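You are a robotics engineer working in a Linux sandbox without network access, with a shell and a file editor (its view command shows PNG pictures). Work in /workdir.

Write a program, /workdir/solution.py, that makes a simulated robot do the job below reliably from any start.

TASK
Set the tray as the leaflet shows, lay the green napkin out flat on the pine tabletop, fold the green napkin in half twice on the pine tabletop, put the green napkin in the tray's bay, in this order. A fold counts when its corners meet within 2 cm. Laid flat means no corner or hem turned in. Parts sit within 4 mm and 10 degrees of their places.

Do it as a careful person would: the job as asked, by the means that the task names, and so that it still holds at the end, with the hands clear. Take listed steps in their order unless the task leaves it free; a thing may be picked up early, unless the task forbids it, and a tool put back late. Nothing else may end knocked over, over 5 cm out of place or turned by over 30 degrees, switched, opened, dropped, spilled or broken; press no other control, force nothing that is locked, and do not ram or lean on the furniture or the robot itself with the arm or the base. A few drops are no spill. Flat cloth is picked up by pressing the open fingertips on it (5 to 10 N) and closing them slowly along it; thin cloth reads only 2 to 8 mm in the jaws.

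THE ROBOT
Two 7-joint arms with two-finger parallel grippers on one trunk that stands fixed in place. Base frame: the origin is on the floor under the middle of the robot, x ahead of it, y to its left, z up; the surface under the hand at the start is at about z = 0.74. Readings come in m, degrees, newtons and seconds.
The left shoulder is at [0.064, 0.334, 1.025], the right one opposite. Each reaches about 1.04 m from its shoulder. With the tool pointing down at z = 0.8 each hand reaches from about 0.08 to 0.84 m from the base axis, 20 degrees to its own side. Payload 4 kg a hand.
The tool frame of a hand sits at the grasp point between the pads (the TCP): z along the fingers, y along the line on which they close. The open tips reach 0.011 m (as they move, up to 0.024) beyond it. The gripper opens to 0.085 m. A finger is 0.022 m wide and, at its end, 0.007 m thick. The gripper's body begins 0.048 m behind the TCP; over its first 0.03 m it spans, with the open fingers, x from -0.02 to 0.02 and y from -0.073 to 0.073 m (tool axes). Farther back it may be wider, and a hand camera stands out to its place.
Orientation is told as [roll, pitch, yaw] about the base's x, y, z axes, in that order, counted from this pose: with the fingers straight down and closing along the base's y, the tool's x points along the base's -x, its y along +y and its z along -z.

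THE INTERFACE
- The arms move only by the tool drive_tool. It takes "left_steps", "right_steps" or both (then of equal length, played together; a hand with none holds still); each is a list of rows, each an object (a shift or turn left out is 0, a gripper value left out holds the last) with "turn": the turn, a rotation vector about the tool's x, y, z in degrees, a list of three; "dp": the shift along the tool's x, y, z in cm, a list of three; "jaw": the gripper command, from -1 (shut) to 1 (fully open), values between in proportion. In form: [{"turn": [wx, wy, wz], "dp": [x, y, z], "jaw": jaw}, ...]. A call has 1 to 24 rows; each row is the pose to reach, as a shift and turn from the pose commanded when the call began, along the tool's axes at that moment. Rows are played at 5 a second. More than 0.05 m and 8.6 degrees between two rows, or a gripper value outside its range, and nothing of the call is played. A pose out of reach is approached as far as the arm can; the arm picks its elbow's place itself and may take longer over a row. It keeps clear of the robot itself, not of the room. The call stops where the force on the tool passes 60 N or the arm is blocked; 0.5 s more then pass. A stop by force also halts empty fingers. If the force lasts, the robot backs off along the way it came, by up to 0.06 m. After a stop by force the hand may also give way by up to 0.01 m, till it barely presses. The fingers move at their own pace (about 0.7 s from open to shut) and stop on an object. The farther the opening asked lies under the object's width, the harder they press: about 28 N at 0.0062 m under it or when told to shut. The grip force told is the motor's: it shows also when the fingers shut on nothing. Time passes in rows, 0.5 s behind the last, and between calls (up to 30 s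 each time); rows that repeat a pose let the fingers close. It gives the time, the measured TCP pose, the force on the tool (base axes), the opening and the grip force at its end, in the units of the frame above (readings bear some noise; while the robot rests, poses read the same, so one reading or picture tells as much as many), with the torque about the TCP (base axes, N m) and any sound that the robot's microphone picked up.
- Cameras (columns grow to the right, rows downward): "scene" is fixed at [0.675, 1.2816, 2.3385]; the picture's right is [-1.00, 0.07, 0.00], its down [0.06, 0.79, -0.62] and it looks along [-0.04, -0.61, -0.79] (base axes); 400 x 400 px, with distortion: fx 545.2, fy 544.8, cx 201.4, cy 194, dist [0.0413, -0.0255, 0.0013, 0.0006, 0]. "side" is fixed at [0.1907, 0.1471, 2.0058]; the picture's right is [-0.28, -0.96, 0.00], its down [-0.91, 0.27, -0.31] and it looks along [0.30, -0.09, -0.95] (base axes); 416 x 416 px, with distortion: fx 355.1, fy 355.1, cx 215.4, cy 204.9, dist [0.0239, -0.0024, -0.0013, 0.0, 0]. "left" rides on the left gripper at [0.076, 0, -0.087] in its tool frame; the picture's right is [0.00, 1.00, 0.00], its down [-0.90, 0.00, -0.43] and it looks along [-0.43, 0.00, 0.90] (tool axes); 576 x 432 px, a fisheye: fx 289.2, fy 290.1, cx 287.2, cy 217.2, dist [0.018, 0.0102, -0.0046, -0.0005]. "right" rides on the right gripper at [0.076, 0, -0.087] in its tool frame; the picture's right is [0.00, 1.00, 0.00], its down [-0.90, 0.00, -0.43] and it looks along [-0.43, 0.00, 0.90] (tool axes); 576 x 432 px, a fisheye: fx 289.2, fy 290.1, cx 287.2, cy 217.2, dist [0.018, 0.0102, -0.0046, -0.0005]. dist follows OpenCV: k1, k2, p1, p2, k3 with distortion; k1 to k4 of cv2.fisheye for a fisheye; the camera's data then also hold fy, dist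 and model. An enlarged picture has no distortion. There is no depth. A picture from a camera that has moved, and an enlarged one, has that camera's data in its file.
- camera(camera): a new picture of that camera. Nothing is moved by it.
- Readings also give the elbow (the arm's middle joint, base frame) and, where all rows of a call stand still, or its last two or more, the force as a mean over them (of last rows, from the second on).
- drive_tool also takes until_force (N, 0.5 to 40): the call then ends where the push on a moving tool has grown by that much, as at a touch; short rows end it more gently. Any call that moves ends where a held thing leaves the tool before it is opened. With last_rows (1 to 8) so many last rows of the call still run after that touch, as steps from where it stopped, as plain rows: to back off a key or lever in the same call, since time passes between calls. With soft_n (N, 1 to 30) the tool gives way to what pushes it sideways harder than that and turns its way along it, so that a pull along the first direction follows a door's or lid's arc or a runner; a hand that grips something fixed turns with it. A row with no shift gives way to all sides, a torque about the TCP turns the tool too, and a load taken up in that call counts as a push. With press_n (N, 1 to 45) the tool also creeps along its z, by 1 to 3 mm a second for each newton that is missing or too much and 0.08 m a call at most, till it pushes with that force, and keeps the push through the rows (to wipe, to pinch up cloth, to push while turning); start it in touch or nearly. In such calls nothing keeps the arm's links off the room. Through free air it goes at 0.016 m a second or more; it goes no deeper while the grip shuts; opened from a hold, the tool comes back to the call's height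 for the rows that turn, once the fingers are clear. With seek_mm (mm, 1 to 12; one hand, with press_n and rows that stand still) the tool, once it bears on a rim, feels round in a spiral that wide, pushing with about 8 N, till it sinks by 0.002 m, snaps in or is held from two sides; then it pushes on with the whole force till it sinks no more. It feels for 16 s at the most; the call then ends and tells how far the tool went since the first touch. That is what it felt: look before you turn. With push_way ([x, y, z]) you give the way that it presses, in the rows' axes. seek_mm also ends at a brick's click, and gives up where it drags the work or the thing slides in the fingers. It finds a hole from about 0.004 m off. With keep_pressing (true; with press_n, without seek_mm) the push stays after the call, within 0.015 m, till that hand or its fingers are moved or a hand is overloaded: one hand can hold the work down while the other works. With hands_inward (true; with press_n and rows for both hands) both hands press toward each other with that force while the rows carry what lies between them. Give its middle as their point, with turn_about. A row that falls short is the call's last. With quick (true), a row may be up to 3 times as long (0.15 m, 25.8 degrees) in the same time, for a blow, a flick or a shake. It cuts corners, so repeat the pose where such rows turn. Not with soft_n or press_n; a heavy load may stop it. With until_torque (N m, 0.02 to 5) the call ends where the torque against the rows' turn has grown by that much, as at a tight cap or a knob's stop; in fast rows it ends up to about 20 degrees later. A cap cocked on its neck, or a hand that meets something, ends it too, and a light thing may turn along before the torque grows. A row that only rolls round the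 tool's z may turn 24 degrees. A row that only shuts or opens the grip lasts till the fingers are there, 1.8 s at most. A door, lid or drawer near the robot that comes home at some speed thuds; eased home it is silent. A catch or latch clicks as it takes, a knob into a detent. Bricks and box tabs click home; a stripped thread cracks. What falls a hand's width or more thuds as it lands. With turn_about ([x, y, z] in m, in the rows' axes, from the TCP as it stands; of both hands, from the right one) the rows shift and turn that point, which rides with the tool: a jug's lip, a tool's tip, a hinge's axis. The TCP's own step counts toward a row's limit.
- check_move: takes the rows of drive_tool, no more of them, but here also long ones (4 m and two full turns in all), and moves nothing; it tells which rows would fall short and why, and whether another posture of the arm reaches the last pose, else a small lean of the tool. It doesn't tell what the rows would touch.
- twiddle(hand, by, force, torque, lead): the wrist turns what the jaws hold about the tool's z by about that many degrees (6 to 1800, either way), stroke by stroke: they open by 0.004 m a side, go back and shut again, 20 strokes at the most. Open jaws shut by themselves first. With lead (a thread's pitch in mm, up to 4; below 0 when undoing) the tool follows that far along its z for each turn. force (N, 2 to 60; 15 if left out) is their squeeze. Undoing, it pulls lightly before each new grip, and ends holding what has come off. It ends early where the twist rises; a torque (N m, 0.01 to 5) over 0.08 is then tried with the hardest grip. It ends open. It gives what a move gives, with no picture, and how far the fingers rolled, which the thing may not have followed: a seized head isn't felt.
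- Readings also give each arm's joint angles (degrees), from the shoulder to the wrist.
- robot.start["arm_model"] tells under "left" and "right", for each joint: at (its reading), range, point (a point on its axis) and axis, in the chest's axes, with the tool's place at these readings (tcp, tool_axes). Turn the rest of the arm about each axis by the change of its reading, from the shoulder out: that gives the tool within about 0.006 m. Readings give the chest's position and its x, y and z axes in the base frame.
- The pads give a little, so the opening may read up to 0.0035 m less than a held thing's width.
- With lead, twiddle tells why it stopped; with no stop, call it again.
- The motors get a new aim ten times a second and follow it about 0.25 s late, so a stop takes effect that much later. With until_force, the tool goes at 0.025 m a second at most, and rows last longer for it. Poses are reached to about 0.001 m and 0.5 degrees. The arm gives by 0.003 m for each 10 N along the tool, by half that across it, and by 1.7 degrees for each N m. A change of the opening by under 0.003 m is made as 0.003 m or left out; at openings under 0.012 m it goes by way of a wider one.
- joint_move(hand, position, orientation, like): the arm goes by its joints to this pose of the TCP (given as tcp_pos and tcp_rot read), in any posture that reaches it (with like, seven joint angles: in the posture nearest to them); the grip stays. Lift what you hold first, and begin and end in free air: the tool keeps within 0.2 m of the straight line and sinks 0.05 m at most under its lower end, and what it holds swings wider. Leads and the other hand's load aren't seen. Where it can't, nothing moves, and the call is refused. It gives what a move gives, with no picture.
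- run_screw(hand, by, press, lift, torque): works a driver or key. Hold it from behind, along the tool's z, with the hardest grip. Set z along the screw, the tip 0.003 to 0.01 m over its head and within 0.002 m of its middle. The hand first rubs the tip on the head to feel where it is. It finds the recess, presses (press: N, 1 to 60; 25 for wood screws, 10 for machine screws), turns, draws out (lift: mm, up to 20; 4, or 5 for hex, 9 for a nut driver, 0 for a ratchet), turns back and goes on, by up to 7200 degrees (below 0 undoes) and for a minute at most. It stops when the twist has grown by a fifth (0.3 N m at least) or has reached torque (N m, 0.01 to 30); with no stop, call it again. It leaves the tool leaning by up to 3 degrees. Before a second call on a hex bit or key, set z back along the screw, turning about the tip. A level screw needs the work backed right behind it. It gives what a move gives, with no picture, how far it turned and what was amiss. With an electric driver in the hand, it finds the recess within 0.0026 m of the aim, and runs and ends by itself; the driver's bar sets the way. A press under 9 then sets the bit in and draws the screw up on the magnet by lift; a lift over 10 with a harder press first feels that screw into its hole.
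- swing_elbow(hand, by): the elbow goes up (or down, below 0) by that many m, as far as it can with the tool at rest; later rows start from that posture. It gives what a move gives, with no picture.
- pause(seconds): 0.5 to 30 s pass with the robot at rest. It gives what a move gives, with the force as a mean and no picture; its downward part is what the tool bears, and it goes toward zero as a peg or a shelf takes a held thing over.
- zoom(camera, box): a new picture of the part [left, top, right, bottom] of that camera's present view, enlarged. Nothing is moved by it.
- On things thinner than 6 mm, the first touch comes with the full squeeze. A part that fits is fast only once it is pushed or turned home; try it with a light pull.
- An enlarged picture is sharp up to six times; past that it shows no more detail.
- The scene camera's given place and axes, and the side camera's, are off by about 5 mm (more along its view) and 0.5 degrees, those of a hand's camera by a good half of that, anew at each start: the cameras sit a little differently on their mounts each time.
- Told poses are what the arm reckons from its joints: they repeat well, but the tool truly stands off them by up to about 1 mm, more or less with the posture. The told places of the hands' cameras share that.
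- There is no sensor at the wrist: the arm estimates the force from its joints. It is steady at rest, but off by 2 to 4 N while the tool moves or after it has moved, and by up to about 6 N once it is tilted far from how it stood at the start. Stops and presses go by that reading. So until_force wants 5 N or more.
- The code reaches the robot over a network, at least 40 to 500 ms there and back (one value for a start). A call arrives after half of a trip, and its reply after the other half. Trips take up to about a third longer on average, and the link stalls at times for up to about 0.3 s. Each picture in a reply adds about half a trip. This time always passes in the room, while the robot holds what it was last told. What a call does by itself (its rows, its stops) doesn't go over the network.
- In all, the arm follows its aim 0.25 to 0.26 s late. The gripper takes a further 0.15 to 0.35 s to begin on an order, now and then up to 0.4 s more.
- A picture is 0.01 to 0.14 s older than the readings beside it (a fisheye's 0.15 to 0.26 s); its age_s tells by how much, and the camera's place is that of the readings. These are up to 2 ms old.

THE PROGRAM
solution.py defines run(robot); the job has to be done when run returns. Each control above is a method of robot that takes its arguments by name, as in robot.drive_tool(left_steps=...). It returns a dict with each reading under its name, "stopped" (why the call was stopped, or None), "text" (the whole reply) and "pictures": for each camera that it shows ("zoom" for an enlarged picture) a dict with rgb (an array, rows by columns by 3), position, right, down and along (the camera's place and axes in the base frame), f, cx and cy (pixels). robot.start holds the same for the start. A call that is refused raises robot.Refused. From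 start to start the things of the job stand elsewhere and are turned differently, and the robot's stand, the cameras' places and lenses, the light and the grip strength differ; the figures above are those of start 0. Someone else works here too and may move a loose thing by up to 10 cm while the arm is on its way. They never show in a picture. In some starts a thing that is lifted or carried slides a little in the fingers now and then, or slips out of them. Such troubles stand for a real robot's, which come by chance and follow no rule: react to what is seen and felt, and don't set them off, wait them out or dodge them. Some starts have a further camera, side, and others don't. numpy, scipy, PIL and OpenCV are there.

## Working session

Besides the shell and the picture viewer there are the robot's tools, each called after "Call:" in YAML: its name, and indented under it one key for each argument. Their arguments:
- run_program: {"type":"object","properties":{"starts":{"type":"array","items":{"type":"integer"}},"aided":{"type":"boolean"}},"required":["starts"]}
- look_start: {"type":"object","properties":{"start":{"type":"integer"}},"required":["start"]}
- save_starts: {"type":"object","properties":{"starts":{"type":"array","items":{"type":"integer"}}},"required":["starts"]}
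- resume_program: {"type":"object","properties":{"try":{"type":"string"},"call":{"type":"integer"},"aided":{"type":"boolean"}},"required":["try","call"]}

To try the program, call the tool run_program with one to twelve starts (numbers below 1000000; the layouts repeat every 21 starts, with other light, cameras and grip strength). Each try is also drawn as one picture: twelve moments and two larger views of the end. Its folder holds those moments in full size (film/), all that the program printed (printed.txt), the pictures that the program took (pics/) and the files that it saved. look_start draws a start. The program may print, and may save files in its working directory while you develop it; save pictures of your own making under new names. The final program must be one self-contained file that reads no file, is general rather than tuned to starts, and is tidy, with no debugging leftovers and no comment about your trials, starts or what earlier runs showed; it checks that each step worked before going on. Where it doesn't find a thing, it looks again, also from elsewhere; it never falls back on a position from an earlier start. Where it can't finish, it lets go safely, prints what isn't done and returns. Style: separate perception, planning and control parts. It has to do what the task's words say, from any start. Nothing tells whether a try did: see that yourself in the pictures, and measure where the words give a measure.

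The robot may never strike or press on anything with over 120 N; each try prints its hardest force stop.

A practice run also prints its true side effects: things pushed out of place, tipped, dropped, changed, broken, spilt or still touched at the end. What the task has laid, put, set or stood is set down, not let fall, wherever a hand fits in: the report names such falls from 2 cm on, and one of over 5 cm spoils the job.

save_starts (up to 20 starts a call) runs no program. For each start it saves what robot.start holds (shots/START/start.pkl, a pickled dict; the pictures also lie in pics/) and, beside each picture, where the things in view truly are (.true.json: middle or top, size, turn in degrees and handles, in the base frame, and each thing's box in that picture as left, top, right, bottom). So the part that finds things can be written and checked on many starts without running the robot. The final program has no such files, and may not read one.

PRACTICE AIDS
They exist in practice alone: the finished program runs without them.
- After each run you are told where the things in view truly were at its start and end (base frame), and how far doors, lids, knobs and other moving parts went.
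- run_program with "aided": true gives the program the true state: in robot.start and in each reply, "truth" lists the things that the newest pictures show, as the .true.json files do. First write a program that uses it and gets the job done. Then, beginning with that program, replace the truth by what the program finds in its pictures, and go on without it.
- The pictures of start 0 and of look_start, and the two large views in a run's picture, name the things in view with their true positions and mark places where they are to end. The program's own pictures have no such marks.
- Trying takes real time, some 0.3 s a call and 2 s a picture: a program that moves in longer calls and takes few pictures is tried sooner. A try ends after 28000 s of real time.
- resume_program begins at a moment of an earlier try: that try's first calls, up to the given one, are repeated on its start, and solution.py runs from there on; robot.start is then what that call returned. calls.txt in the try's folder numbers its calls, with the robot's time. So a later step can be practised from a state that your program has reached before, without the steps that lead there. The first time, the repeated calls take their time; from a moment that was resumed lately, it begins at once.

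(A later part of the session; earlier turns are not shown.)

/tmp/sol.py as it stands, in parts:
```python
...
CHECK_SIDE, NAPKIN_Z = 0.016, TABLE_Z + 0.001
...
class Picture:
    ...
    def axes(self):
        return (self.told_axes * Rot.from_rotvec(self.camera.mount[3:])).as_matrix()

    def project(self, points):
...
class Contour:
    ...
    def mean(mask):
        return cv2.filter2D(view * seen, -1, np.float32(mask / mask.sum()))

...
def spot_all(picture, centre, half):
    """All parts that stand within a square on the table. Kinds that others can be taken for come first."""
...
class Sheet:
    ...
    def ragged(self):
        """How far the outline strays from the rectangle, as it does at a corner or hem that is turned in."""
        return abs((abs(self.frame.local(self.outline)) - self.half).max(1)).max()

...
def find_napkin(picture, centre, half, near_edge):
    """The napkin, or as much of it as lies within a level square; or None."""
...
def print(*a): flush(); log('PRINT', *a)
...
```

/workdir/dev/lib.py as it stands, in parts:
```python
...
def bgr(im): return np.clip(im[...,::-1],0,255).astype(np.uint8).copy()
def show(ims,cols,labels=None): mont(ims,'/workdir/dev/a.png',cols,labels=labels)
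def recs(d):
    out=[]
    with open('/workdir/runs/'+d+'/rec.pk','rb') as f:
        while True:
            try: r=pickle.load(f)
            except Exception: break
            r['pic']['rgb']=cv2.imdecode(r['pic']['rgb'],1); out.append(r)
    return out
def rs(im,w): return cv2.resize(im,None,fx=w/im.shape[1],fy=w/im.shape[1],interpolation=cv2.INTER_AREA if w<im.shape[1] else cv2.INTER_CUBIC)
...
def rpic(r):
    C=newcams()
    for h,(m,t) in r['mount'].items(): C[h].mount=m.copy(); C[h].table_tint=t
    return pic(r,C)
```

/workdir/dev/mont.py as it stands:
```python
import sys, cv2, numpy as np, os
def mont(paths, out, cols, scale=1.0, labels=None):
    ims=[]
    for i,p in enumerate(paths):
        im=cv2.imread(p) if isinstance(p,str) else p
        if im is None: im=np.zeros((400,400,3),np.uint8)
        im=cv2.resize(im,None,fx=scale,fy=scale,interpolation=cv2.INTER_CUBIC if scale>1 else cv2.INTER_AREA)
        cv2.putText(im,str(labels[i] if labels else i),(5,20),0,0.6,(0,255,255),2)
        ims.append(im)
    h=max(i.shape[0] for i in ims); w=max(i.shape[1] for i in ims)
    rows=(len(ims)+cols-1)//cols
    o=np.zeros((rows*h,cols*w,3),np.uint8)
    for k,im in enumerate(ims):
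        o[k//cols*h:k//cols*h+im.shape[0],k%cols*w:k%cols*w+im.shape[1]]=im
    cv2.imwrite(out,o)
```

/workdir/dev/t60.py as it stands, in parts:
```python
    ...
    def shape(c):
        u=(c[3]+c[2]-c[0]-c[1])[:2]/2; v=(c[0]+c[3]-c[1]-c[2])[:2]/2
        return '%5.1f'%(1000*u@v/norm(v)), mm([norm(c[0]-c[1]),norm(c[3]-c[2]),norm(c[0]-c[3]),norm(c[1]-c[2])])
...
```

```bash
cd /workdir; for s in 2231 2242 2245; do echo "== $s"; cat runs/049_start$s/printed.txt | tail -5;  cat runs/049_start$s/log.txt | cut -c1-1100 | tail -6; done
```

```text
== 2231
peppsha k45 look 1.0 [0, -1, 0] g0/-10/0  gap 0.0312  h24/30/50 T [-1.3, 0.8] -0.3 aim [-0.9, -0.4] 0.0 1.0 [-2, -1, 0] z-0.2 T [1.3, -1.4] -0.1 seen 1.0 [0, 1] 0 set [0, -2, 0] OK t462 n210
lay_flat k49 | S [159, 286] 19.8 [349, 348] rag 46 ov [64, -49] | S [207, 346] 0.2 [341, 348] rag 15 ov [-22, -33] t498 n224
first_fold k51 | S [168, 341] -2.0 [347, 348] rag 13 ov [10, 14] cnr -9 [2,4] cnr -12 [-1,-1] F -12 -6 hem [1.6, 1.6]  cnr 241 [1,1] cnr 253 [5,-1] FL dy -12.2 sk -3.9 cy -7.2 cs 1.1 J -19 -23 43 | S [163, 335] -0.2 [176, 351] rag 7 ov [-75, -75] ERR1 [-11, 0, 0] [2, -7, -2] t572 n256
second_fold k58 | S [212, 348] -1.0 [347, 174] rag 10 ov [-32, -37] | S [163, 346] -1.0 [351, 174] rag 8 ov [15, 16] cnr -14 F -12 0 hem [2.0, 2.0]  cnr 250 J 8 -45 56 E22 | S [171, 333] 7.8 [172, 177] rag 15 ov [-72, -98] ERR2 50 [[-16, 0], [15, 2], [21, 5], [-20, -8]] t655 n290
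put_in_bay k64 | S [149, 335] -2.2 [176, 172] rag 14 ov [-60, -47] T [-0.5, 1.1] 0.0 | S [81, 340] 1.2 [175, 172] rag 15 ov [12, 16] | S [77, 340] 2.5 [175, 172] rag 15 ov [18, 19] cnr -14 F -12 -1 hem [2.7, 2.0]  J 0 -58 45 T [0.1, -0.2] 0.0 END 55 [[-1, -13], [2, 19], [-4, 23], [4, -30]] [2, -4] [162, 169] 0.782 t761 n335
end t 761.1 cpu 35 elbow y -0.447
== 2242
first_fold k52 | S [171, 347] -2.0 [350, 350] rag 14 ov [10, 11] cnr -11 [1,2] cnr -10 [-2,2] F -10 -6 hem [1.5, 1.2]  cnr 237 [1,-1] cnr 254 [5,0] FL dy -4.5 sk -9.3 cy 0.5 cs -4.3 J -25 -32 20 E20 | S [158, 346] 1.8 [177, 352] rag 9 ov [-63, -74] ERR1 [-2, 0, -1] [8, -7, -2] t478 n252
  stop 262 second_fold stopped in row 2 (left hand): the held thing left the tool; the comman
second_fold k59 | S [212, 416] -2.0 [346, 176] rag 10 ov [-35, -36] | S [159, 415] -0.5 [353, 176] rag 9 ov [18, 19] cnr -22 F -6 0 hem [1.9, 1.9]  cnr 242 J 23 -71 43 E37 | S [153, 418] -1.8 [181, 185] rag 11 ov [-64, -60] ERR2 14 [[3, 4], [-2, -6], [6, 1], [-7, 2]] t550 n287
  stop 301 put_in_bay stopped in row 2 (left hand): the held thing left the tool; the comman
put_in_bay k65 | S [151, 423] -2.2 [185, 181] rag 10 ov [-62, -46] T [1.3, 0.1] 0.0 | S [81, 431] 2.5 [182, 181] rag 13 ov [14, 12] cnr -11 F -3 0 hem [2.5, 1.5]  J 24 -87 54 T [0.1, 0.4] 0.0 END 28 [[0, 6], [9, 7], [-7, 7], [-2, -19]] [2, -2] [157, 175] 0.779 t633 n327
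end t 633.5 cpu 33 elbow y -0.4559
== 2245
first_fold k61 | S [171, 349] -1.2 [350, 348] rag 14 ov [13, 10] cnr -12 [-1,4] NOCORNER hem [39.7, 40.0] MISS lay_flat k64 | S [171, 349] -0.8 [349, 348] rag 13 ov [12, 9] | S [207, 352] -0.5 [350, 348] rag 14 ov [-21, -27] t552 n292
| S [169, 349] -1.5 [351, 348] rag 14 ov [11, 13] cnr -10 [0,4] NOCORNER hem [40.0, 40.0] MISS lay_flat k71 | S [169, 349] -1.8 [351, 348] rag 12 ov [11, 13] | S [208, 354] -0.5 [348, 348] rag 15 ov [-26, -27] | S [187, 351] 0.0 [349, 346] rag 13 ov [-1, -8] | S [208, 351] -1.5 [352, 350] rag 17 ov [-23, -26] t652 n341
| S [170, 352] 0.0 [350, 347] rag 10 ov [14, 7] | S [168, 352] -1.2 [350, 348] rag 25 ov [15, 19] | S [168, 352] -1.0 [348, 348] rag 13 ov [14, 10] cnr -16 [-3,2] cnr -15 [-8,1] F -5 -5 hem [1.6, 1.6]  cnr 242 [-1,-1] NOCORNER cnr 254 [7,2] FL dy -3.7 sk -6.6 cy 1.3 cs -1.6 J -16 -37 28 | S [157, 352] 0.5 [177, 354] rag 9 ov [-68, -70] ERR1 [-1, 1, 0] [10, -6, -2] t752 n393
second_fold k86 | S [211, 397] -4.2 [347, 176] rag 11 ov [-38, -31] | S [161, 406] -1.0 [354, 177] rag 9 ov [16, 19] cnr -20 F -6 2 hem [1.9, 1.9]  cnr 244 J 27 -71 50 E53 | S [157, 401] 1.5 [181, 179] rag 14 ov [-64, -68] ERR2 12 [[-1, 5], [-2, -5], [5, 4], [-3, -4]] t822 n427
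put_in_bay k92 | S [151, 408] -1.5 [179, 181] rag 13 ov [-64, -48] T [0.7, 0.7] 0.0 | S [78, 417] 2.8 [178, 181] rag 14 ov [15, 16] cnr -15 F -5 0 hem [2.4, 1.9]  J 22 -80 53 T [-0.7, -0.1] -0.0 END 14 [[-1, 1], [6, 1], [-7, 4], [3, -5]] [4, -3] [161, 172] 0.776 t903 n466
end t 903.2 cpu 52 elbow y -0.425
```

```bash
cd /workdir; cat src/r3_tray.py src/p3_parts.py
```

```text
class TrayJob:
    """Sets the parts into the tray with the right hand, in the leaflet's order."""

    def __init__(self, bench):
        self.bench, self.arms = bench, bench.arms
        self.place = self.grasp = self.held = self.goal_yaw = self.doubted = None

    def run(self):
        for self.place in LEAFLET_STEPS:
            setbacks = 0
            for _ in range(10):
                try:
                    if self.fill():
                        break
                except Trouble:
                    setbacks += 1
                    if setbacks > 2:
                        raise
                    if self.recover():
                        break
            else:
                raise Trouble(f'the {self.place.kind.name} could not be set')
            self.bench.filled.append(self.place)
            self.bench.stray = None

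    def fill(self):
        """One attempt to fetch a part and seat it; tells whether it sits."""
        self.held = None
        part, tray = self.sight(self.place.kind), self.bench.tray
        self.grasp = None if part.toppled else plan_grasp(part, self.place.part(tray), self.bench.solids(but=part))
        if self.grasp is None:
            return self.stand_up(part) if part.toppled else self.fetch(part)
        self.goal_yaw = part.yaw + self.grasp.turn - tray.yaw
        seen = self.confirm(part)
        if seen is None:
            self.arms.shift(['right'], 0.04 * UP)
            return False
        if not (self.pick(self.renew(part, seen)) and self.carry() and self.seat()):
            return self.set_aside()
        self.withdraw(self.grasp.loose_gap)
        return self.verify()

    def confirm(self, part):
        """The part as it shows from just over it, or None if it seems to have been moved. That view may be poor, so a part
        that was doubted and has been sighted again in the same place is taken to be there."""
        seen = fit_standing(self.approach(part), part, 0.005)
        if seen.support > 0.55 and norm(seen.foot - part.foot) < 0.005 and abs(wrap(seen.yaw - part.yaw)) < 5:
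            return seen
        doubted, self.doubted = self.doubted, part
        return part if doubted and norm(doubted.foot - part.foot) < 0.003 else None

    def stand_up(self, part):
        """Stands a toppled part up in the bay, taking it from the side on which a close look shows its top. One that rests
        on its top is taken as if it lay level, and so needs two goes."""
        for lie in ways_to_lie(part):
            level = laid(lie, lie.yaw, min(lie.tilt, 95))
            self.grasp = plan_righting(level, self.bench.tray, self.bench.solids(but=part))
            if self.grasp is None:
                continue
            if top_signs(self.approach(level), lie) > 1 or lie.tilt > 115:
                self.pick(self.renew(part, laid(level, self.grasp.heading, level.tilt)))
                return self.set_aside()
            self.arms.shift(['right'], 0.04 * UP)
        return self.fetch(part)

    def fetch(self, part):
        """Takes a part into the bay as it stands or lies, since the hand has more room there."""
        self.grasp = None if part.kind is CARD else plan_fetch(part, self.bench.solids(but=part))
        if self.grasp is None:
            raise Trouble(f'the hand has no room to take the {part.kind.name}')
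        self.approach(part)
        self.pick(part)
        return self.set_aside(part.toppled)

    def set_aside(self, lying=False):
        """Takes what is held to the bay, where it can be taken afresh; then goes on as recover does."""
        if self.held and self.holds():
            goal, _ = plan_stand(self.held, self.arms.pose('right'), self.grasp.loose_gap, self.bench.tray, self.bench.solids(), lying)
            if goal is not None:
                self.transport(shifted(goal, HEADROOM * UP))
        return self.recover()

    def recover(self):
        """Sets down what is still between the fingers and looks for a part that has left them; tells whether it is in its seat."""
        arms, bench = self.arms, self.bench
        spot = np.r_[arms.pose('right')[:2], TABLE_Z]
        if self.held and arms.grips('right') and arms.gap('right') > 0.0003:
            arms.shift(['right'], min(0, TABLE_Z - self.carried().foot[2]) * UP, step=0.005, until_force=6)
        self.withdraw(min(arms.gap('right') + 0.006, FULL_GAP) if arms.gap('right') > 0.0003 else 0.0)
        if not self.held:
            return False
        bench.stray = self.place.kind
        if self.verify():
            return True
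        bench.inspect(spot, 0.135, 0.37)
        return False

    def sight(self, kind):
        """A loose part of a kind, as a close look from above shows it: one that has strayed onto the tray or toppled, else the nearest."""
        bench = self.bench
        for _ in range(4):
            bench.search()
            if not any(part.kind is kind for part in bench.loose):
                raise Trouble(f'no {kind.name} was found')
            guess = min((part for part in bench.loose if part.kind is kind), key=lambda part: (part.foot[2] < BAY_Z, part.foot[0]))
            found = [part for part in bench.inspect(np.r_[guess.middle[:2], guess.foot[2]], 0.075, 0.20) if part.kind is kind]
            part = next((part for part in found if not apart(part, [guess])), None)
            if part and kind.grooves and not part.toppled:
                picture = self.arms.zoom('right', square(part.foot, 0.04, 0.04))
                fitted = fit_standing(picture, part, 0.003)
                return self.renew(part, replace(fitted, axes=yaw_axes(pumpkin_turn(picture, fitted))))
            if part:
                return part
            bench.loose = [part for part in bench.loose if part is not guess]
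            bench.inspect(guess.foot, 0.135, 0.37)
        raise Trouble(f'the {kind.name} did not show in a close look')

    def renew(self, old, new):
        self.bench.loose[self.bench.loose.index(old)] = new
        return new

    def approach(self, part):
        """Brings the open hand over a part; returns a picture of it from there."""
        over = shifted(self.grasp.pose(part), (part.kind.height - part.kind.grip + 0.035) * UP)
        self.bench.travel('right', shifted(over, 0.04 * UP), FULL_GAP)
        self.bench.mind_elbow('right')
        self.arms.move({'right': over}, hold=1)
        return self.arms.zoom('right', square(part.middle - 0.03 * UP, 0.04, 0.07))

    def pick(self, part):
        """Takes hold of a part; tells whether the fingers shut on it."""
        arms, q = self.arms, self.grasp.pose(part)
        arms.wait(['right'], 2, self.grasp.open_gap)
        arms.move({'right': [shifted(q, 0.8 * (arms.pose('right') - q)[2] * UP), q]}, step=0.005, hold=1, until_force=10)
        if not arms.stopped():
            arms.shut(['right'])
        if not self.holds():
            return False
        self.bench.loose.remove(part)
        self.held = in_hand(part, arms.pose('right'))
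        self.held.foot[1] = 0
        return True

    def holds(self):
        arms, gap = self.arms, self.arms.gap('right')
        return arms.grips('right') and gap > 0.0003 and abs(gap - self.grasp.width) < 0.004 and not arms.lost()

    def carried(self):
        return in_room(self.held, self.arms.pose('right'))

    def over_seat(self, height, nudge=(0, 0)):
        """The pose that has the held part's foot at a height over its seat."""
        goal = self.place.part(self.bench.tray, self.goal_yaw)
        return pose_for(self.held, replace(goal, foot=np.r_[goal.foot[:2] + nudge, height]), self.grasp.heading + self.grasp.turn)

    def transport(self, goal):
        """Takes the held part to a pose by a low way, for as long as it is held."""
        arms, bench = self.arms, self.bench
        way = low_route(arms.pose('right'), goal, hand_points(self.grasp.width), self.held, bench.solids(), (bench.near_edge, bench.right_edge))
        arms.move({'right': way[0]}, step=0.01)
        for stage in np.array_split(way[1:], min(bench.stages('right', goal), len(way) - 1)):
            if self.holds():
                arms.move({'right': stage}, step=0.02, hold=1)
            if self.holds():
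                bench.mind_elbow('right')

    def carry(self):
        """Brings the held part over its seat and takes aim; tells whether it is still held."""
        for _ in range(2):
            self.transport(self.over_seat(self.place.rim + HEADROOM))
            if not self.holds() or self.aim(0.002):
                return self.holds()
            self.arms.shift(['right'], 0.08 * UP)
            self.bench.locate_tray()
        raise Trouble('the tray does not show under the hand')

    def aim(self, leeway):
        """Measures the tray and the held part in one picture, so that the camera's errors cancel; tells whether the tray showed."""
        part = self.carried()
        picture = self.arms.zoom('right', square(part.foot, 0.06, part.kind.height))
        seen = fit_held(picture, part)
        if seen.support > 0.55 and norm((seen.foot - part.foot)[:2]) < leeway:
            self.held = in_hand(seen, self.arms.pose('right'))
        return self.bench.check_tray(picture)

    def seat(self):
        """Lowers the held part into its seat; tells whether it stands there, still held.

        A part that bears too early is on the rim or has slid down in the fingers. Setting it on the rim on purpose
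        tells its true height, and a picture taken there tells how far it is from its seat.
        """
        place = self.place
        if self.touch(0, (0, 0)):
            return self.holds()
        self.touch(place.rim - place.floor + 0.004, (-0.005, 0))
        self.held = in_hand(replace(self.carried(), foot=np.r_[self.carried().foot[:2], place.rim]), self.arms.pose('right'))
        self.aim(0.004)
        nudges = np.array([(0, 0), (7, 0), (-7, 0), (0, 10), (0, -10), (14, 0), (-14, 0)]) * 1e-4
        return any(self.touch(0.004, nudge) for nudge in nudges) and self.holds()

    def touch(self, rise, nudge):
        """Raises the held part, moves it over its seat and lowers it until it bears; tells whether it got past the rim."""
        arms = self.arms
        height = self.carried().foot[2] + rise
        arms.move({'right': [shifted(arms.pose('right'), rise * UP), self.over_seat(height, nudge)]}, step=0.012, hold=1)
        if self.holds():
            arms.move({'right': self.over_seat(self.place.floor - 0.008, nudge)}, step=0.005, until_force=6)
        return not self.holds() or self.carried().foot[2] < self.place.rim - 0.003

    def withdraw(self, gap):
        """Opens the fingers and raises them over the parts."""
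        self.arms.wait(['right'], 3, gap)
        q = self.arms.pose('right')
        self.arms.move({'right': [shifted(q, 0.02 * UP), shifted(q, max(0.03, TABLE_Z + 0.14 - q[2]) * UP)]}, gap, step=0.025)

    def verify(self):
        """Looks at the seat from above; a part that is there but does not sit right counts as loose again."""
        place = self.place
        points = square(place.part(self.bench.tray).foot, 0.05, place.kind.height)
        self.bench.view('right', points, 0.18)
        picture = self.arms.zoom('right', points)
        self.bench.check_tray(picture)
        part, sits = fit_seated(picture, place, self.bench.tray)
        self.bench.loose = [other for other in self.bench.loose if apart(other, [part])]
        if not sits:
            self.bench.stray = place.kind
            self.bench.loose += [part] * bool(part.support > 0.5)
        return sits


def shape_of(kind):
    if kind is CARD:
        return box((0.0013, CARD.radius + 0.0007), [0, CARD.height + 0.0007])
    return np.vstack([ring(radius, z) for radius, z in kind.profile])


def part_contours(picture, part, hidden):
    """The edges of a part's tint, leaving out what lies under a height over its foot."""
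    image = np.clip(picture.tinged(part.kind.tint), -0.7, 1.3)
    if part.kind in (CUP, SALT, PEPPER):
        image += (1.3 - image) * picture.glare
    outline = silhouette(picture, image, part.points(shape_of(part.kind)), 0.0012)
    shown = (outline.points - part.foot) @ part.axes[:, 2] > hidden - 0.0005
    return [replace(outline, points=outline.points[shown], across=outline.across[shown])]


def fit_part(picture, part, freedom, reach, hidden=0.0):
    """A part's place near a guess; freedom is as for fit_body."""
    origin, axes, support = fit_body(
        lambda *place: part_contours(picture, Part(part.kind, *place), hidden), part.foot, part.axes, np.array(freedom),
        np.r_[np.geomspace(reach, 0.002, 4), 0.0015], tolerance=0.0012)
    return Part(part.kind, origin, axes, support)


def fit_standing(picture, part, reach):
    """The same for a part on the table, where a candle's side takes the table's tint and the card's foot is in its block."""
    hidden = {CANDLE: 0.045, CARD: 0.010}.get(part.kind, 0.0)
    return fit_part(picture, part, [0.02, 0.02, 0, 0, 0, 15 * (part.kind is CARD)], reach, hidden)


def pumpkin_turn(picture, part, expected=None):
    """The yaw at which a pumpkin's grooves best match the notches in its outline and the creases on its top."""
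    bearings = np.arange(360.0)

    def round_about(image, radii, heights):
        return picture.sample(image, part.foot + np.array([unit(bearings) * r + z * UP for r, z in zip(radii, heights)])).mean(0)

    def ripple(wave):
        return direction(wave - ndimage.gaussian_filter1d(wave, 10, mode='wrap') + 1e-9)

    lit = np.clip((picture.shade - np.median(picture.sample(picture.shade, part.foot + ring(0.012, 0.032))) + 0.9) / 0.5, 0, 1)
    body = ripple(round_about(np.float32(np.clip(picture.tinged(part.kind.tint), 0, 1) * lit), np.linspace(0.016, 0.021, 11), [0.018] * 11))
    if part.kind is WHITE_PUMPKIN:
        body = (body + ripple(round_about(picture.shade, np.linspace(0.011, 0.0155, 10), np.linspace(0.0333, 0.0303, 10)))) / 2
    grooves = ripple(np.exp(-(wrap(bearings[:, None] - part.kind.grooves) / 5) ** 2).sum(1))
    match = np.array([-body @ np.roll(grooves, turn) for turn in range(360)])
    return wrap(np.argmax(match if expected is None else match + 0.06 * (abs(wrap(bearings - expected)) < 12)))


def shaker_brightness(picture, part):
    """How much brighter a shaker's filling is than the table round it."""
    around = unit(np.r_[0:360:6])
    shown = around[around @ direction(picture.position - part.foot) > -0.05]
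    filling = part.foot + np.array([shown * 0.0152 + z * UP for z in (0.040, 0.042, 0.044)])
    return np.median(picture.sample(picture.shade, filling)) - np.median(picture.sample(picture.shade, part.foot + around * 0.04))


def facing(picture, point):
    """Axes whose z points from a point to the camera."""
    return Rot.align_vectors([picture.position - point], [UP])[0].as_matrix()


def pumpkin_lie(picture, kind, middle):
    """The pumpkin with that middle as it stands or lies: its grooves run along the meridians of its axis."""
    cell, radius = 0.0004, 0.018
    flat = grid((-0.016, 0.016), (-0.016, 0.016), cell)
    view = facing(picture, middle)
    normals = np.dstack([flat / radius, np.sqrt(np.clip(1 - (norm(flat) / radius) ** 2, 0, 1))]) @ view.T
    shade, inside = picture.sample(picture.shade, middle + radius * normals), norm(flat) < 0.0145
    slopes = np.dstack(np.gradient(ndimage.gaussian_laplace(shade, 1.5)))[inside] @ view.T[:2]
    across = direction(np.cross(normals[inside], np.cross(slopes, normals[inside])) + 1e-12)
    choices = [yaw_axes(yaw, tilt) for tilt in np.r_[0:91:5] for yaw in np.r_[0:360:8]]
    poles = np.array(choices)[:, :, 2].T
    askew = (across @ poles) ** 2 / (1.001 - (normals[inside] @ poles) ** 2)
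    axes = choices[np.argmin(np.minimum(norm(slopes), np.percentile(norm(slopes), 80)) @ np.minimum(askew, 0.5))]
    return Part(kind, middle - axes[:, 2] * kind.height / 2, axes)


def top_signs(picture, part):
    """Over 1 where a part's top shows as supposed: a cup's deep red mouth, a shaker's cap, a wick or a stem."""
    kind = part.kind
    aside = direction(np.cross(part.axes[:, 2], part.middle - picture.position))

    def round_top(image, radius):
        return np.median(picture.sample(image, part.points(ring(radius, kind.height - 0.001))))

    def across_top(image, low, high, half):
        axis = part.points(np.linspace(kind.height + low, kind.height + high, 12)[:, None] * UP)
        return picture.sample(image, axis[:, None] + np.linspace(-half, half, 41)[:, None] * aside).mean(0)

    if kind is CUP:
        return (round_top(picture.tint[..., 0], 0.012) - round_top(picture.tint[..., 0], 0.021)) / 0.25
    if kind in (SALT, PEPPER):
        return across_top(picture.likeness(kind.tint), -0.010, -0.002, 0.013).mean() / 0.25
    if kind is CANDLE:
        colours = across_top(np.dstack([picture.tint, picture.shade]), 0.002, 0.006, 0.005)
        return np.sqrt(max(0, np.sum((colours[5:-5] - colours[10:]) * (colours[5:-5] - colours[:-10]), axis=1).max())) / 0.045
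    patch = part.points(kind.height * UP) + grid((-0.004, 0.0041), (-0.004, 0.0041), 0.0005) @ facing(picture, part.middle).T[:2]
    paler, least = (picture.shade, 0.6) if kind is WHITE_PUMPKIN else (picture.tint[..., 0], 0.18)
    return (round_top(paler, 0.011) - ndimage.gaussian_filter(picture.sample(paler, patch), 2).min()) / least


def stands(picture, part):
    """Whether what has the outline of an upright part is one. A pumpkin looks round however it lies, and an empty
    well can look like a shaker's cap."""
    if part.kind.grooves and pumpkin_lie(picture, part.kind, part.middle).toppled:
        return False
    return part.kind in (CUP, CANDLE, CARD) or top_signs(picture, part) > 1


def laid(part, yaw, tilt):
    """A part about the same middle, with its top toward a bearing."""
    axes = yaw_axes(yaw, tilt)
    return replace(part, foot=part.middle - axes[:, 2] * part.kind.height / 2, axes=axes)


def ways_to_lie(part):
    """How a toppled part may lie, the likeliest first. From above, a cup's ends and sides look much alike, and so do
    a pumpkin's ends."""
    turns = (180, 90, -90) if part.kind is CUP else (180,) if part.kind.grooves else ()
    return [part] + [laid(part, part.yaw + turn, max(part.tilt, 180 - part.tilt)) for turn in turns]


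def matches(picture, tint, centre, half, turns, template):
    """The points and turns at which a template fits patches of a tint within a level square, with their scores.
    The template scores by means over masks, which it makes from the offsets along and across its turn."""
    cell, reach = 0.002, 0.048
    cells = Frame(*centre[:2], 0).point(grid((-half - reach, half + reach), (-half - reach, half + reach), cell), centre[2])
    view, seen = picture.sample(picture.likeness(tint), cells), picture.sees(cells)
    offsets = grid((-reach, reach + cell / 2), (-reach, reach + cell / 2), cell)

    def mean(mask):
        return cv2.filter2D(view * seen, -1, np.float32(mask / mask.sum()))

    scores = [template(mean, *np.moveaxis(Frame(0, 0, turn).local(offsets), -1, 0)) for turn in turns]
    score, best = np.max(scores, axis=0) * seen * (abs(cells - centre)[..., :2].max(-1) < half), np.argmax(scores, axis=0)
    peaks = zip(*np.nonzero((score == ndimage.maximum_filter(score, 15)) & (score > 0.25)))
    return [(cells[peak], turns[best[peak]], score[peak]) for peak in peaks]


def edge_on_template(mean, x, y):
    line, short = abs(x) < 0.0016, abs(y) < 0.027
    flanks = [mean(short & (abs(x - side) < 0.0016)) for side in (-0.006, 0.006)]
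    return mean(line & short) - mean(line & (abs(y) > 0.033) & (abs(y) < 0.043)) - np.minimum(*flanks)


def disc_template(radius):
    return lambda mean, x, y: mean(np.hypot(x, y) < radius) - mean(abs(np.hypot(x, y) - radius - 0.006) < 0.004)


def oblong_template(half_length, half_width):
    def template(mean, x, y):
        outside = np.maximum(abs(x) - half_length, abs(y) - half_width)
        return mean(outside < 0) - mean(abs(outside - 0.004) < 0.003)
    return template


def spot_parts(picture, kind, centre, half):
    """Parts of a kind that a picture shows standing within a level square, the surest first."""
    if kind is CARD:
        top, turns, template = CARD.height, np.r_[-90:90:6], edge_on_template
    else:
        top, turns, template = max(kind.profile)[1], [0], disc_template(max(kind.profile)[0])
    found = []
    for point, turn, _ in matches(picture, kind.tint, centre + top * UP, half, turns, template):
        part = fit_standing(picture, Part(kind, point - top * UP, yaw_axes(turn)), 0.008)
        in_view = picture.sees(part.points(shape_of(kind))).mean()
        if kind is CANDLE and top_signs(picture, replace(part, kind=WHITE_PUMPKIN, foot=part.foot + 0.03 * UP)) > 1:
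            continue
        if part.support * in_view > (0.8 if kind is CARD else 0.63) and stands(picture, part):
            found.append(replace(part, support=part.support * in_view))
    return sorted(found, key=lambda part: -part.support)


def spot_toppled(picture, kind, centre, half, tray):
    """Parts of a kind that lie on their side on the table or in the tray, the surest first."""
    length, tint, slews = (JAR_HEIGHT, JAR_TINT, np.r_[-16:17:4]) if kind in (SALT, PEPPER) else (kind.height, kind.tint, [0])
    turns, template = ([0], disc_template(kind.radius)) if kind.grooves else (np.r_[0:180:6], oblong_template(length / 2, kind.radius))
    found = []
    for level in (TABLE_Z, BAY_Z, TRAY_TOP):
        for point, turn, score in matches(picture, tint, np.r_[centre[:2], level + kind.radius], half, turns, template):
            floor = floor_at(tray.local(point), kind)
            if score < 0.5 or level != (TRAY_TOP if floor == SEAT_Z else floor):
                continue
            if kind.grooves:
                lies = ways_to_lie(pumpkin_lie(picture, kind, point))
            else:
                lies = [Part(kind, point - unit(yaw) * length / 2, yaw_axes(yaw, 90)) for yaw in turn + np.r_[slews, np.add(slews, 180)]]
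            signs = [top_signs(picture, lie) for lie in lies]
            part = lies[int(signs[0] < 1) if lies[0].tilt < 72 else np.argmax(signs)]
            if part.toppled and (kind is CUP or kind.grooves or max(signs) > 0.8):
                found.append(replace(part, support=score))
    return sorted(found, key=lambda part: -part.support)


def spot_all(picture, centre, half):
    """All parts that stand within a square on the table. Kinds that others can be taken for come first."""
    found = []
    for kind in (CUP, ORANGE_PUMPKIN, SALT, CANDLE, WHITE_PUMPKIN, CARD):
        for part in spot_parts(picture, kind, np.r_[centre[:2], CARD_FOOT if kind is CARD else TABLE_Z], half):
            if apart(part, found):
                found.append(replace(part, kind=PEPPER) if kind is SALT and shaker_brightness(picture, part) < -0.35 else part)
    return found


def spot_in_tray(picture, kind, centre, half, tray):
    """Parts of a kind that stand on the tray, in its bay or in one of its seats."""
    found = []
    for level in (SEAT_Z, TRAY_TOP, BAY_Z):
        for part in spot_parts(picture, kind, np.r_[centre[:2], level], half):
            if floor_at(tray.local(part.foot), kind) == level and apart(part, found):
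                found.append(part)
    return found


def apart(part, others):
    return all(norm((part.middle - other.middle)[:2]) > 0.025 for other in others)


def floor_at(spot, kind):
    """The height of what a part of a kind stands on, at a spot given in the tray's axes."""
    if (abs(spot) > TRAY_HALF + 0.005).any():
        return TABLE_Z
    if (abs(spot - BAY_CENTRE) < BAY_HALF).all():
        return BAY_Z
    seats = [(*SLOT, CARD.radius + 0.002)] if kind is CARD else WELLS
    return SEAT_Z if any(norm(spot - (x, y)) < radius - kind.radius + 0.003 for x, y, radius in seats) else TRAY_TOP


def fit_held(picture, part):
    """A part's place in the fingers near a guess. Its height is kept unless its size shows that it has slid down."""
    turning = [0, 1.5, 4] if part.kind is CARD else [0, 0, 0]
    fits = [fit_part(picture, replace(part, foot=part.foot - slide * UP), [0.002, 0.002, 0.01, *turning], 0.004)
            for slide in (0, 0.007, 0.014, 0.021)]
    fitted = max(fits, key=lambda fit: fit.support + 3 * fit.foot[2])
    if fitted.foot[2] > part.foot[2] - 0.003:
        fitted = fit_part(picture, part, [0.002, 0.002, 0, *turning], 0.004)
    return replace(fitted, axes=yaw_axes(fitted.yaw))


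def fit_seated(picture, place, tray):
    """The part that shows in a seat, and whether it sits there as it should. The card has some play in its slot."""
    goal, fits = place.part(tray), []
    for lean in (0, -5, 5) if goal.kind is CARD else (0,):
        guess = replace(goal, axes=yaw_axes(goal.yaw, lean))
        part = fit_part(picture, guess, [0.005, 0.005, 0, 0, 0, 5 * (goal.kind is CARD)], 0.004, place.rim - place.floor)
        if part.kind.grooves:
            part = replace(part, axes=yaw_axes(pumpkin_turn(picture, part, goal.yaw)))
        part = replace(part, support=part.support * stands(picture, part))
        shows = part.support > (0.75 if goal.kind in (CARD, CUP) else 0.5)
        fits.append((part, shows and norm(part.foot - goal.foot) < 0.0035 and abs(wrap(part.yaw - goal.yaw)) < 7))
    return max(fits, key=lambda fit: (fit[1], fit[0].support))
```

```bash
cd /workdir/dev; python - <<'E'
from lib import *
R=recs('049_start2228'); print([(k,r['tag']) for k,r in enumerate(R)][17:32])
ims=[];lab=[]
for k in (19,20,21,22,23,24,25,26): ims.append(rs(bgr(R[k]['pic']['rgb']),300)); lab.append('%d %s'%(k,R[k]['tag']))
show(ims,4,lab)
E
```

```text
[(17, 'aim coppcup'), (18, 'set coppcup'), (19, 'look votican'), (20, 'look votican'), (21, 'search'), (22, 'look votican'), (23, 'look votican'), (24, 'search'), (25, 'look votican'), (26, 'look votican'), (27, 'search'), (28, 'look votican'), (29, 'look votican'), (30, 'search'), (31, 'look votican')]
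```

View /workdir/dev/a.png

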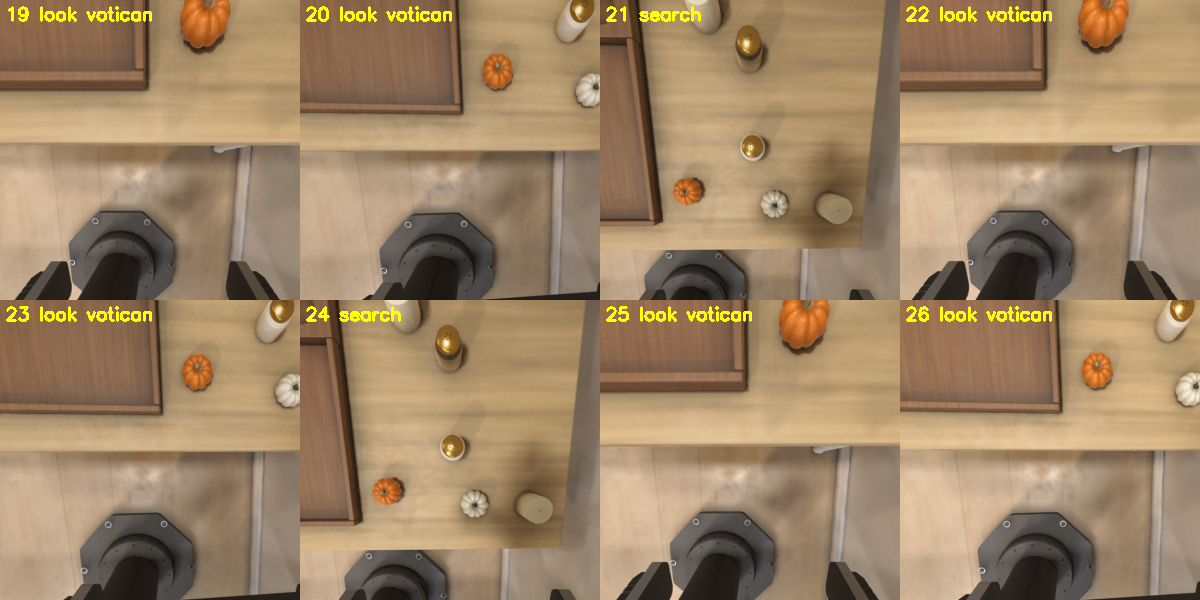

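```bash
cd /workdir; cat src/r2_bench.py; cd dev; python - <<'E'
from lib import *
R=recs('049_start2228')
p=rpic(R[21]); c=p.position+p.axes[:,2]*0 if hasattr(p,'axes') else None
for q in spot_all(p,np.array([0.53,-0.26,.74]),0.15): print(q.kind.name,q.foot.round(3),round(q.support,2))
E
```

```text
class Bench:
    """Takes the cameras to where they see things, and keeps what they have shown of the table."""

    def __init__(self, arms):
        self.arms = arms
        self.tray = self.leaflet = self.card_block = self.near_edge = self.right_edge = None
        self.loose, self.filled, self.stray = [], [], None

    def solids(self, but=None):
        """Everything that the hands have to keep clear of."""
        solids = tray_solids(self.tray)
        solids += [solid_of(part) for part in self.loose + [place.part(self.tray) for place in self.filled] if part is not but]
        if self.card_block:
            solids.append(Solid(self.card_block, CARD_BLOCK_HALF, 0, CARD_BLOCK_TOP))
        if self.leaflet:
            solids.append(leaflet_solid(self.leaflet))
        if self.right_edge is not None:
            solids.append(wall_beyond(self.right_edge))
        return solids

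    def travel(self, hand, q, gap):
        """Moves an empty hand round what stands in its way."""
        for goal in route(hand, self.arms.pose(hand), q, hand_points(gap), self.solids()):
            for stage in np.linspace(self.arms.pose(hand), goal, self.stages(hand, goal) + 1)[1:]:
                self.mind_elbow(hand)
                self.arms.move({hand: stage}, gap, hold=1)

    def stages(self, hand, goal):
        """In how many stages a hand goes to a goal. The elbow swings aside as the hand turns, so near the wall they are short."""
        roll = abs(posture(hand, goal)[0] - posture(hand, self.arms.pose(hand))[0])[6]
        return 1 + int(0.003 * roll / max(0.06, self.elbow_room(elbow_of(hand, goal))))

    def elbow_room(self, elbow):
        return np.inf if self.right_edge is None else elbow[1] - ELBOW_ROOM - self.right_edge + WALL_GAP

    def mind_elbow(self, hand):
        self.arms.raise_elbow(hand, 0.02 if self.elbow_room(self.arms.reading[hand + '_elbow']) < 0.075 else 0.07)

    def view(self, hand, points, height, heading=0):
        outline, solids = hand_points(FULL_GAP), self.solids()
        for rise, turn in product((0, 0.05, 0.12), (0, -45, 45)):
            q = view_pose(hand, points, height + rise, heading + turn, lambda q: clearance(hand, q, outline, solids))
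            if q is not None:
                return self.travel(hand, q, FULL_GAP)
        raise Trouble(f'the {hand} hand cannot get a view of {np.mean(points, axis=0).round(2)}')

    def park(self, hand):
        self.travel(hand, REST[hand], FULL_GAP)

    def get_bearings(self):
        """Finds the tray, the leaflet and the table's edges, and corrects the seats of both cameras on the tray."""
        for hand in HANDS:
            self.arms.reseat(hand, REST[hand])
        pictures = [self.locate_tray()]
        beside = self.tray.point((0, -TRAY_HALF[1] - 0.14), TABLE_Z)
        for offset in ((-0.08, 0), (0.18, 0), (0.10, -0.05), (-0.15, -0.05)):
            self.view('right', square(beside + np.r_[offset, 0], 0.14), 0.39)
            pictures.append(self.arms.look('right'))
            self.leaflet = find_leaflet(pictures[-1], self.tray) if offset[0] > 0 else self.leaflet
            edges = self._edges(pictures, beside)
            if self.leaflet and edges:
                break
        else:
            raise Trouble("the leaflet or the table's edges were not found")
        self.near_edge, self.right_edge = edges
        self.correct_camera('right', pictures, [(0.19, 0), (0.28, -70)])
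        self.near_edge, self.right_edge = self._edges(pictures, beside) or edges
        self.view('left', square(self.tray.point((0, 0.15), TABLE_Z), 0.2), 0.40)
        self.correct_camera('left', [self.arms.look('left')], [(0.18, -20)])

    def correct_camera(self, hand, pictures, views):
        """Adds close pictures of the tray, from some heights and headings, to those at hand and calibrates on them all."""
        points = self.tray.point((0.115, 0), TRAY_TOP) + box((0.075, 0.125), [0])
        for rise in (0, 0.03, 0.06):
            close = []
            for height, heading in views:
                self.view(hand, points, height + rise, heading)
                close.append(self.arms.zoom(hand, points))
            tray, support = calibrate(pictures + close, self.tray, movable=hand == 'right')
            if support > 0.4:
                self.tray = tray
                return self.park(hand)
        raise Trouble(f"the {hand} camera's pictures of the tray do not agree")

    def locate_tray(self):
        """Looks over the table from above until the tray shows; returns that picture."""
        for x, y in ((0.45, -0.25), (0.55, -0.10), (0.35, -0.10), (0.50, -0.40)):
            self.arms.move({'right': pose([x, y, 1.15], 0, (-15, 0))}, hold=1)
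            picture = self.arms.look('right')
            tray = find_tray(picture)
            if tray:
                self.tray = tray
                return picture
        raise Trouble('the tray was not found')

    def check_tray(self, picture):
        """Takes the tray's place anew from a close picture; tells whether it showed where it was thought to be."""
        tray, support = fit_tray([picture], self.tray, 0.006)
        if support > 0.25:
            self.tray = tray
        return support > 0.25

    def inspect(self, centre, half, height):
        """Looks at a level square; notes and returns the parts that stand there. A kind that has strayed is also looked
        for in the tray and on its side."""
        points = square(centre, half + 0.02, 0.06)
        self.view('right', points, height)
        picture = self.arms.zoom('right', points)
        found = [part for part in spot_all(picture, centre, half) if self._on_table(part)]
        if self.stray:
            seated = [place.part(self.tray) for place in self.filled if (place.kind, self.stray) != (CUP, CANDLE)]
            for spot in (spot_in_tray, spot_toppled):
                for part in spot(picture, self.stray, centre, half, self.tray):
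                    if apart(part, seated + found) and leaflet_solid(self.leaflet).beside(part.middle) > 0.005:
                        found.append(part)
        self.loose = found + [part for part in self.loose if apart(part, found)]
        self.card_block = next((Frame(*part.foot[:2], part.yaw) for part in found if abs(part.foot[2] - CARD_FOOT) < 0.001), self.card_block)
        return found

    def missing(self):
        """The kinds of those parts that are neither set nor known to stand anywhere."""
        return set(Counter(place.kind for place in LEAFLET_STEPS[len(self.filled):]) - Counter(part.kind for part in self.loose))

    def search(self):
        """Inspects the table square by square, beginning beside the tray, until no part is missing. A second round
        looks from other places."""
        for xs, ys, height in (((0.12, 0.30, 0.48), (0.17, 0.41), 0.37), ((0.09, 0.21, 0.39, 0.53), (0.11, 0.29, 0.47, 0.65), 0.32)):
            for y in ys:
                for x in xs:
                    if not self.missing():
                        return
                    with suppress(Trouble):
                        self.inspect(np.array([self.near_edge + x, self.right_edge + y, TABLE_Z]), height * 0.38, height)

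    def _on_table(self, part):
        """Whether a find is a part, rather than a print on the leaflet or something in the tray seen at a wrong height."""
        return leaflet_solid(self.leaflet).beside(part.foot) > 0.005 and floor_at(self.tray.local(part.foot), part.kind) == TABLE_Z

    @staticmethod
    def _edges(pictures, origin):
        near, right = table_edge(pictures, origin, 180, 0.13), table_edge(pictures, origin, -90, 0.2)
        return near and right and (origin[0] - near, origin[1] - right)
mini orange pumpkin [ 0.513 -0.181  0.74 ] 0.69
pepper shaker [ 0.683 -0.274  0.74 ] 1.0
salt shaker [ 0.57  -0.277  0.74 ] 0.92
votive candle [ 0.395 -0.141  0.74 ] 0.69
mini white pumpkin [ 0.493 -0.307  0.74 ] 0.98
```

```bash
cd /workdir/dev; python - <<'E'
from lib import *
ims=[];lab=[]
for d,ks in (('049_start2238',(49,50,51)),):
    R=recs(d); print([(k,r['tag']) for k,r in enumerate(R)][46:])
    for k in ks:
        p=rpic(R[k]); C=np.array([t for t in R[k]['truth'] if t['name']=='green napkin'][0]['own_corners'])
        sh=find_napkin(p,np.r_[C.mean(0)[:2],NAPKIN_Z],.355,.269)
        im=bgr(R[k]['pic']['rgb']).copy()
        for u in p.project(np.c_[sh.outline,np.full(len(sh.outline),NAPKIN_Z)]): im[int(np.clip(u[1],0,im.shape[0]-1)),int(np.clip(u[0],0,im.shape[1]-1))]=(0,0,255)
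        ims.append(rs(im,430)); lab.append('%d %.0f'%(k,sh.ragged()*1e3))
show(ims,3,lab)
E
```

```text
[(46, 'aim peppsha'), (47, 'set peppsha'), (48, 'survey'), (49, 'survey'), (50, 'survey'), (51, 'survey'), (52, 'survey'), (53, 'survey'), (54, 'survey')]
```

View /workdir/dev/a.png

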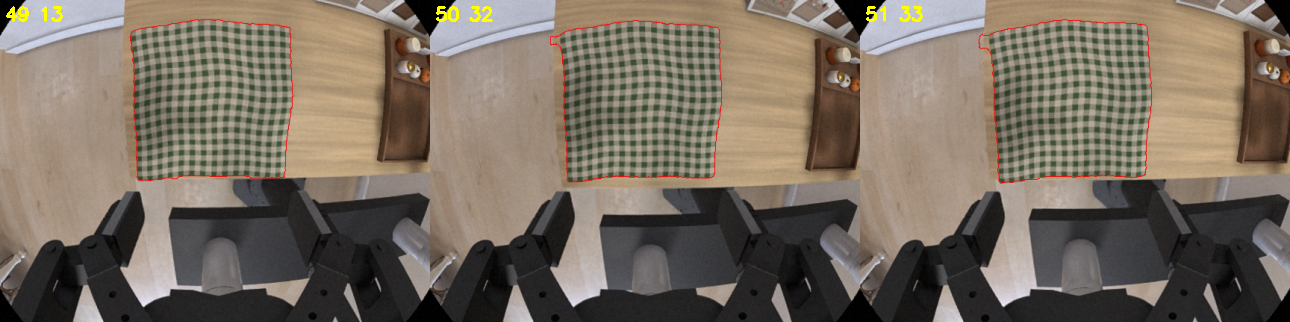

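```bash
cd /workdir/dev; python - <<'E'
from lib import *
ims=[];lab=[]
for d,ks in (('049_start2231',(60,61,62,63,)),('049_start2242',(67,68,69,70))):
    R=recs(d); print([(k,r['tag']) for k,r in enumerate(R)][57:])
    for k in ks:
        if k>=len(R): continue
        o=[t for t in R[k]['truth'] if t['name']=='green napkin']
        print(k,R[k]['tag'],(np.array(o[0]['own_corners'])*1e3).round().astype(int).tolist() if o else None)
        ims.append(rs(bgr(R[k]['pic']['rgb']),300)); lab.append('%s %d %s'%(d[-4:],k,R[k]['tag']))
show(ims,4,lab)
E
```

```text
[(57, 'survey'), (58, 'survey'), (59, 'survey'), (60, 'hem'), (61, 'near'), (62, 'pre'), (63, 'survey'), (64, 'survey'), (65, 'put_in_bay'), (66, 'survey'), (67, 'survey'), (68, 'hem'), (69, 'pre'), (70, 'put_in_bay')]
60 hem [[407, 437, 739], [753, 426, 743], [760, 428, 741], [407, 427, 740]]
61 near [[600, 433, 797], [660, 425, 743], [667, 428, 741], [600, 422, 796]]
62 pre [[638, 426, 769], [657, 423, 743], [663, 426, 742], [638, 415, 768]]
63 survey [[627, 423, 769], [658, 425, 743], [664, 428, 741], [623, 415, 766]]
[(57, 'pre'), (58, 'survey'), (59, 'survey'), (60, 'survey'), (61, 'hem'), (62, 'near'), (63, 'pre'), (64, 'survey'), (65, 'survey'), (66, 'put_in_bay'), (67, 'survey'), (68, 'hem'), (69, 'pre'), (70, 'put_in_bay')]
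67 survey [[260, 512, 743], [272, 509, 742], [264, 515, 741], [263, 501, 745]]
68 hem [[260, 512, 743], [272, 509, 742], [264, 515, 741], [263, 501, 745]]
69 pre [[376, 2, 773], [376, 1, 764], [376, 3, 773], [376, -8, 771]]
70 put_in_bay [[356, 3, 751], [365, 4, 750], [349, 4, 752], [354, -22, 753]]
```

View /workdir/dev/a.png

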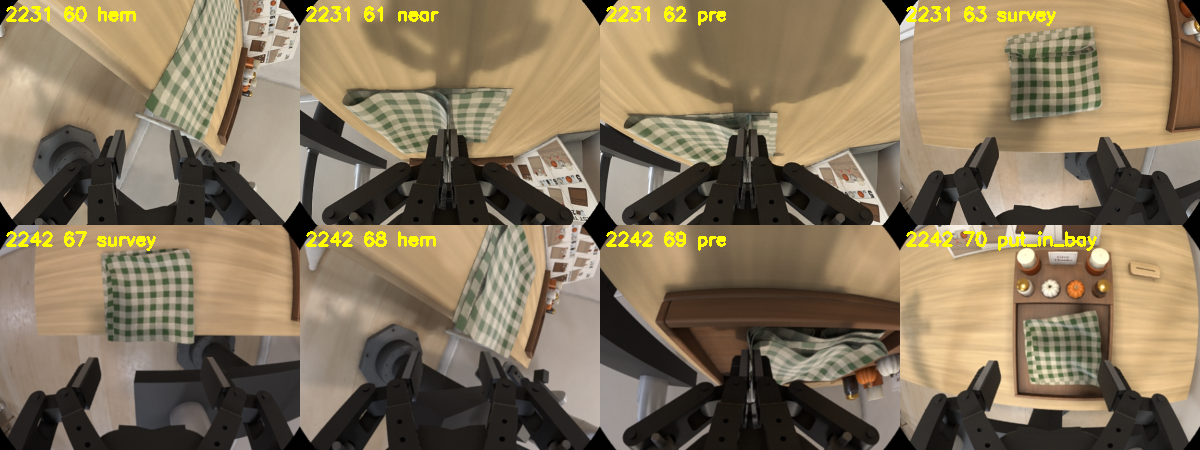

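```bash
cd /workdir/dev; python - <<'E'
from lib import *
ims=[];lab=[]
for d in ('049_start2242','049_start2235','049_start2237'):
    R=recs(d); p=[k for k,r in enumerate(R) if r['tag']=='pre']
    for k,crop in ((p[1],(60,120,420,330)),(p[1]+1,(170,40,410,280)),(p[2],(200,120,560,330)),(p[2]+1,(190,120,400,330))):
        o=[t for t in R[k]['truth'] if t['name']=='green napkin']
        print(d[-4:],k,R[k]['tag'],(np.array(o[0]['own_corners'])*1e3).round().astype(int).tolist() if o else None)
        im=bgr(R[k]['pic']['rgb'])[crop[1]:crop[3],crop[0]:crop[2]]
        ims.append(cv2.resize(im,(330,260),interpolation=cv2.INTER_CUBIC)); lab.append('%s %d %s'%(d[-4:],k,R[k]['tag']))
show(ims,4,lab)
E
```

```text
2242 63 pre [[472, 500, 775], [507, 488, 743], [514, 495, 741], [471, 495, 774]]
2242 64 survey [[512, 499, 745], [507, 489, 742], [515, 496, 741], [502, 497, 746]]
2242 69 pre [[376, 2, 773], [376, 1, 764], [376, 3, 773], [376, -8, 771]]
2242 70 put_in_bay [[356, 3, 751], [365, 4, 750], [349, 4, 752], [354, -22, 753]]
2235 63 pre [[530, 478, 771], [557, 469, 743], [563, 476, 741], [530, 469, 770]]
2235 64 survey [[562, 481, 744], [558, 469, 742], [564, 476, 741], [557, 472, 744]]
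2235 70 pre [[426, -43, 779], [425, -46, 769], [425, -44, 775], [427, -48, 774]]
2235 71 put_in_bay [[402, -43, 752], [407, -46, 750], [399, -42, 749], [403, -51, 753]]
2237 63 pre [[586, 458, 770], [609, 445, 743], [616, 452, 741], [585, 448, 769]]
2237 64 survey [[619, 457, 746], [610, 445, 742], [616, 452, 741], [613, 444, 744]]
2237 69 pre [[475, -94, 783], [475, -98, 766], [475, -96, 775], [476, -95, 772]]
2237 70 put_in_bay [[446, -92, 749], [461, -97, 750], [450, -94, 749], [459, -97, 753]]
```

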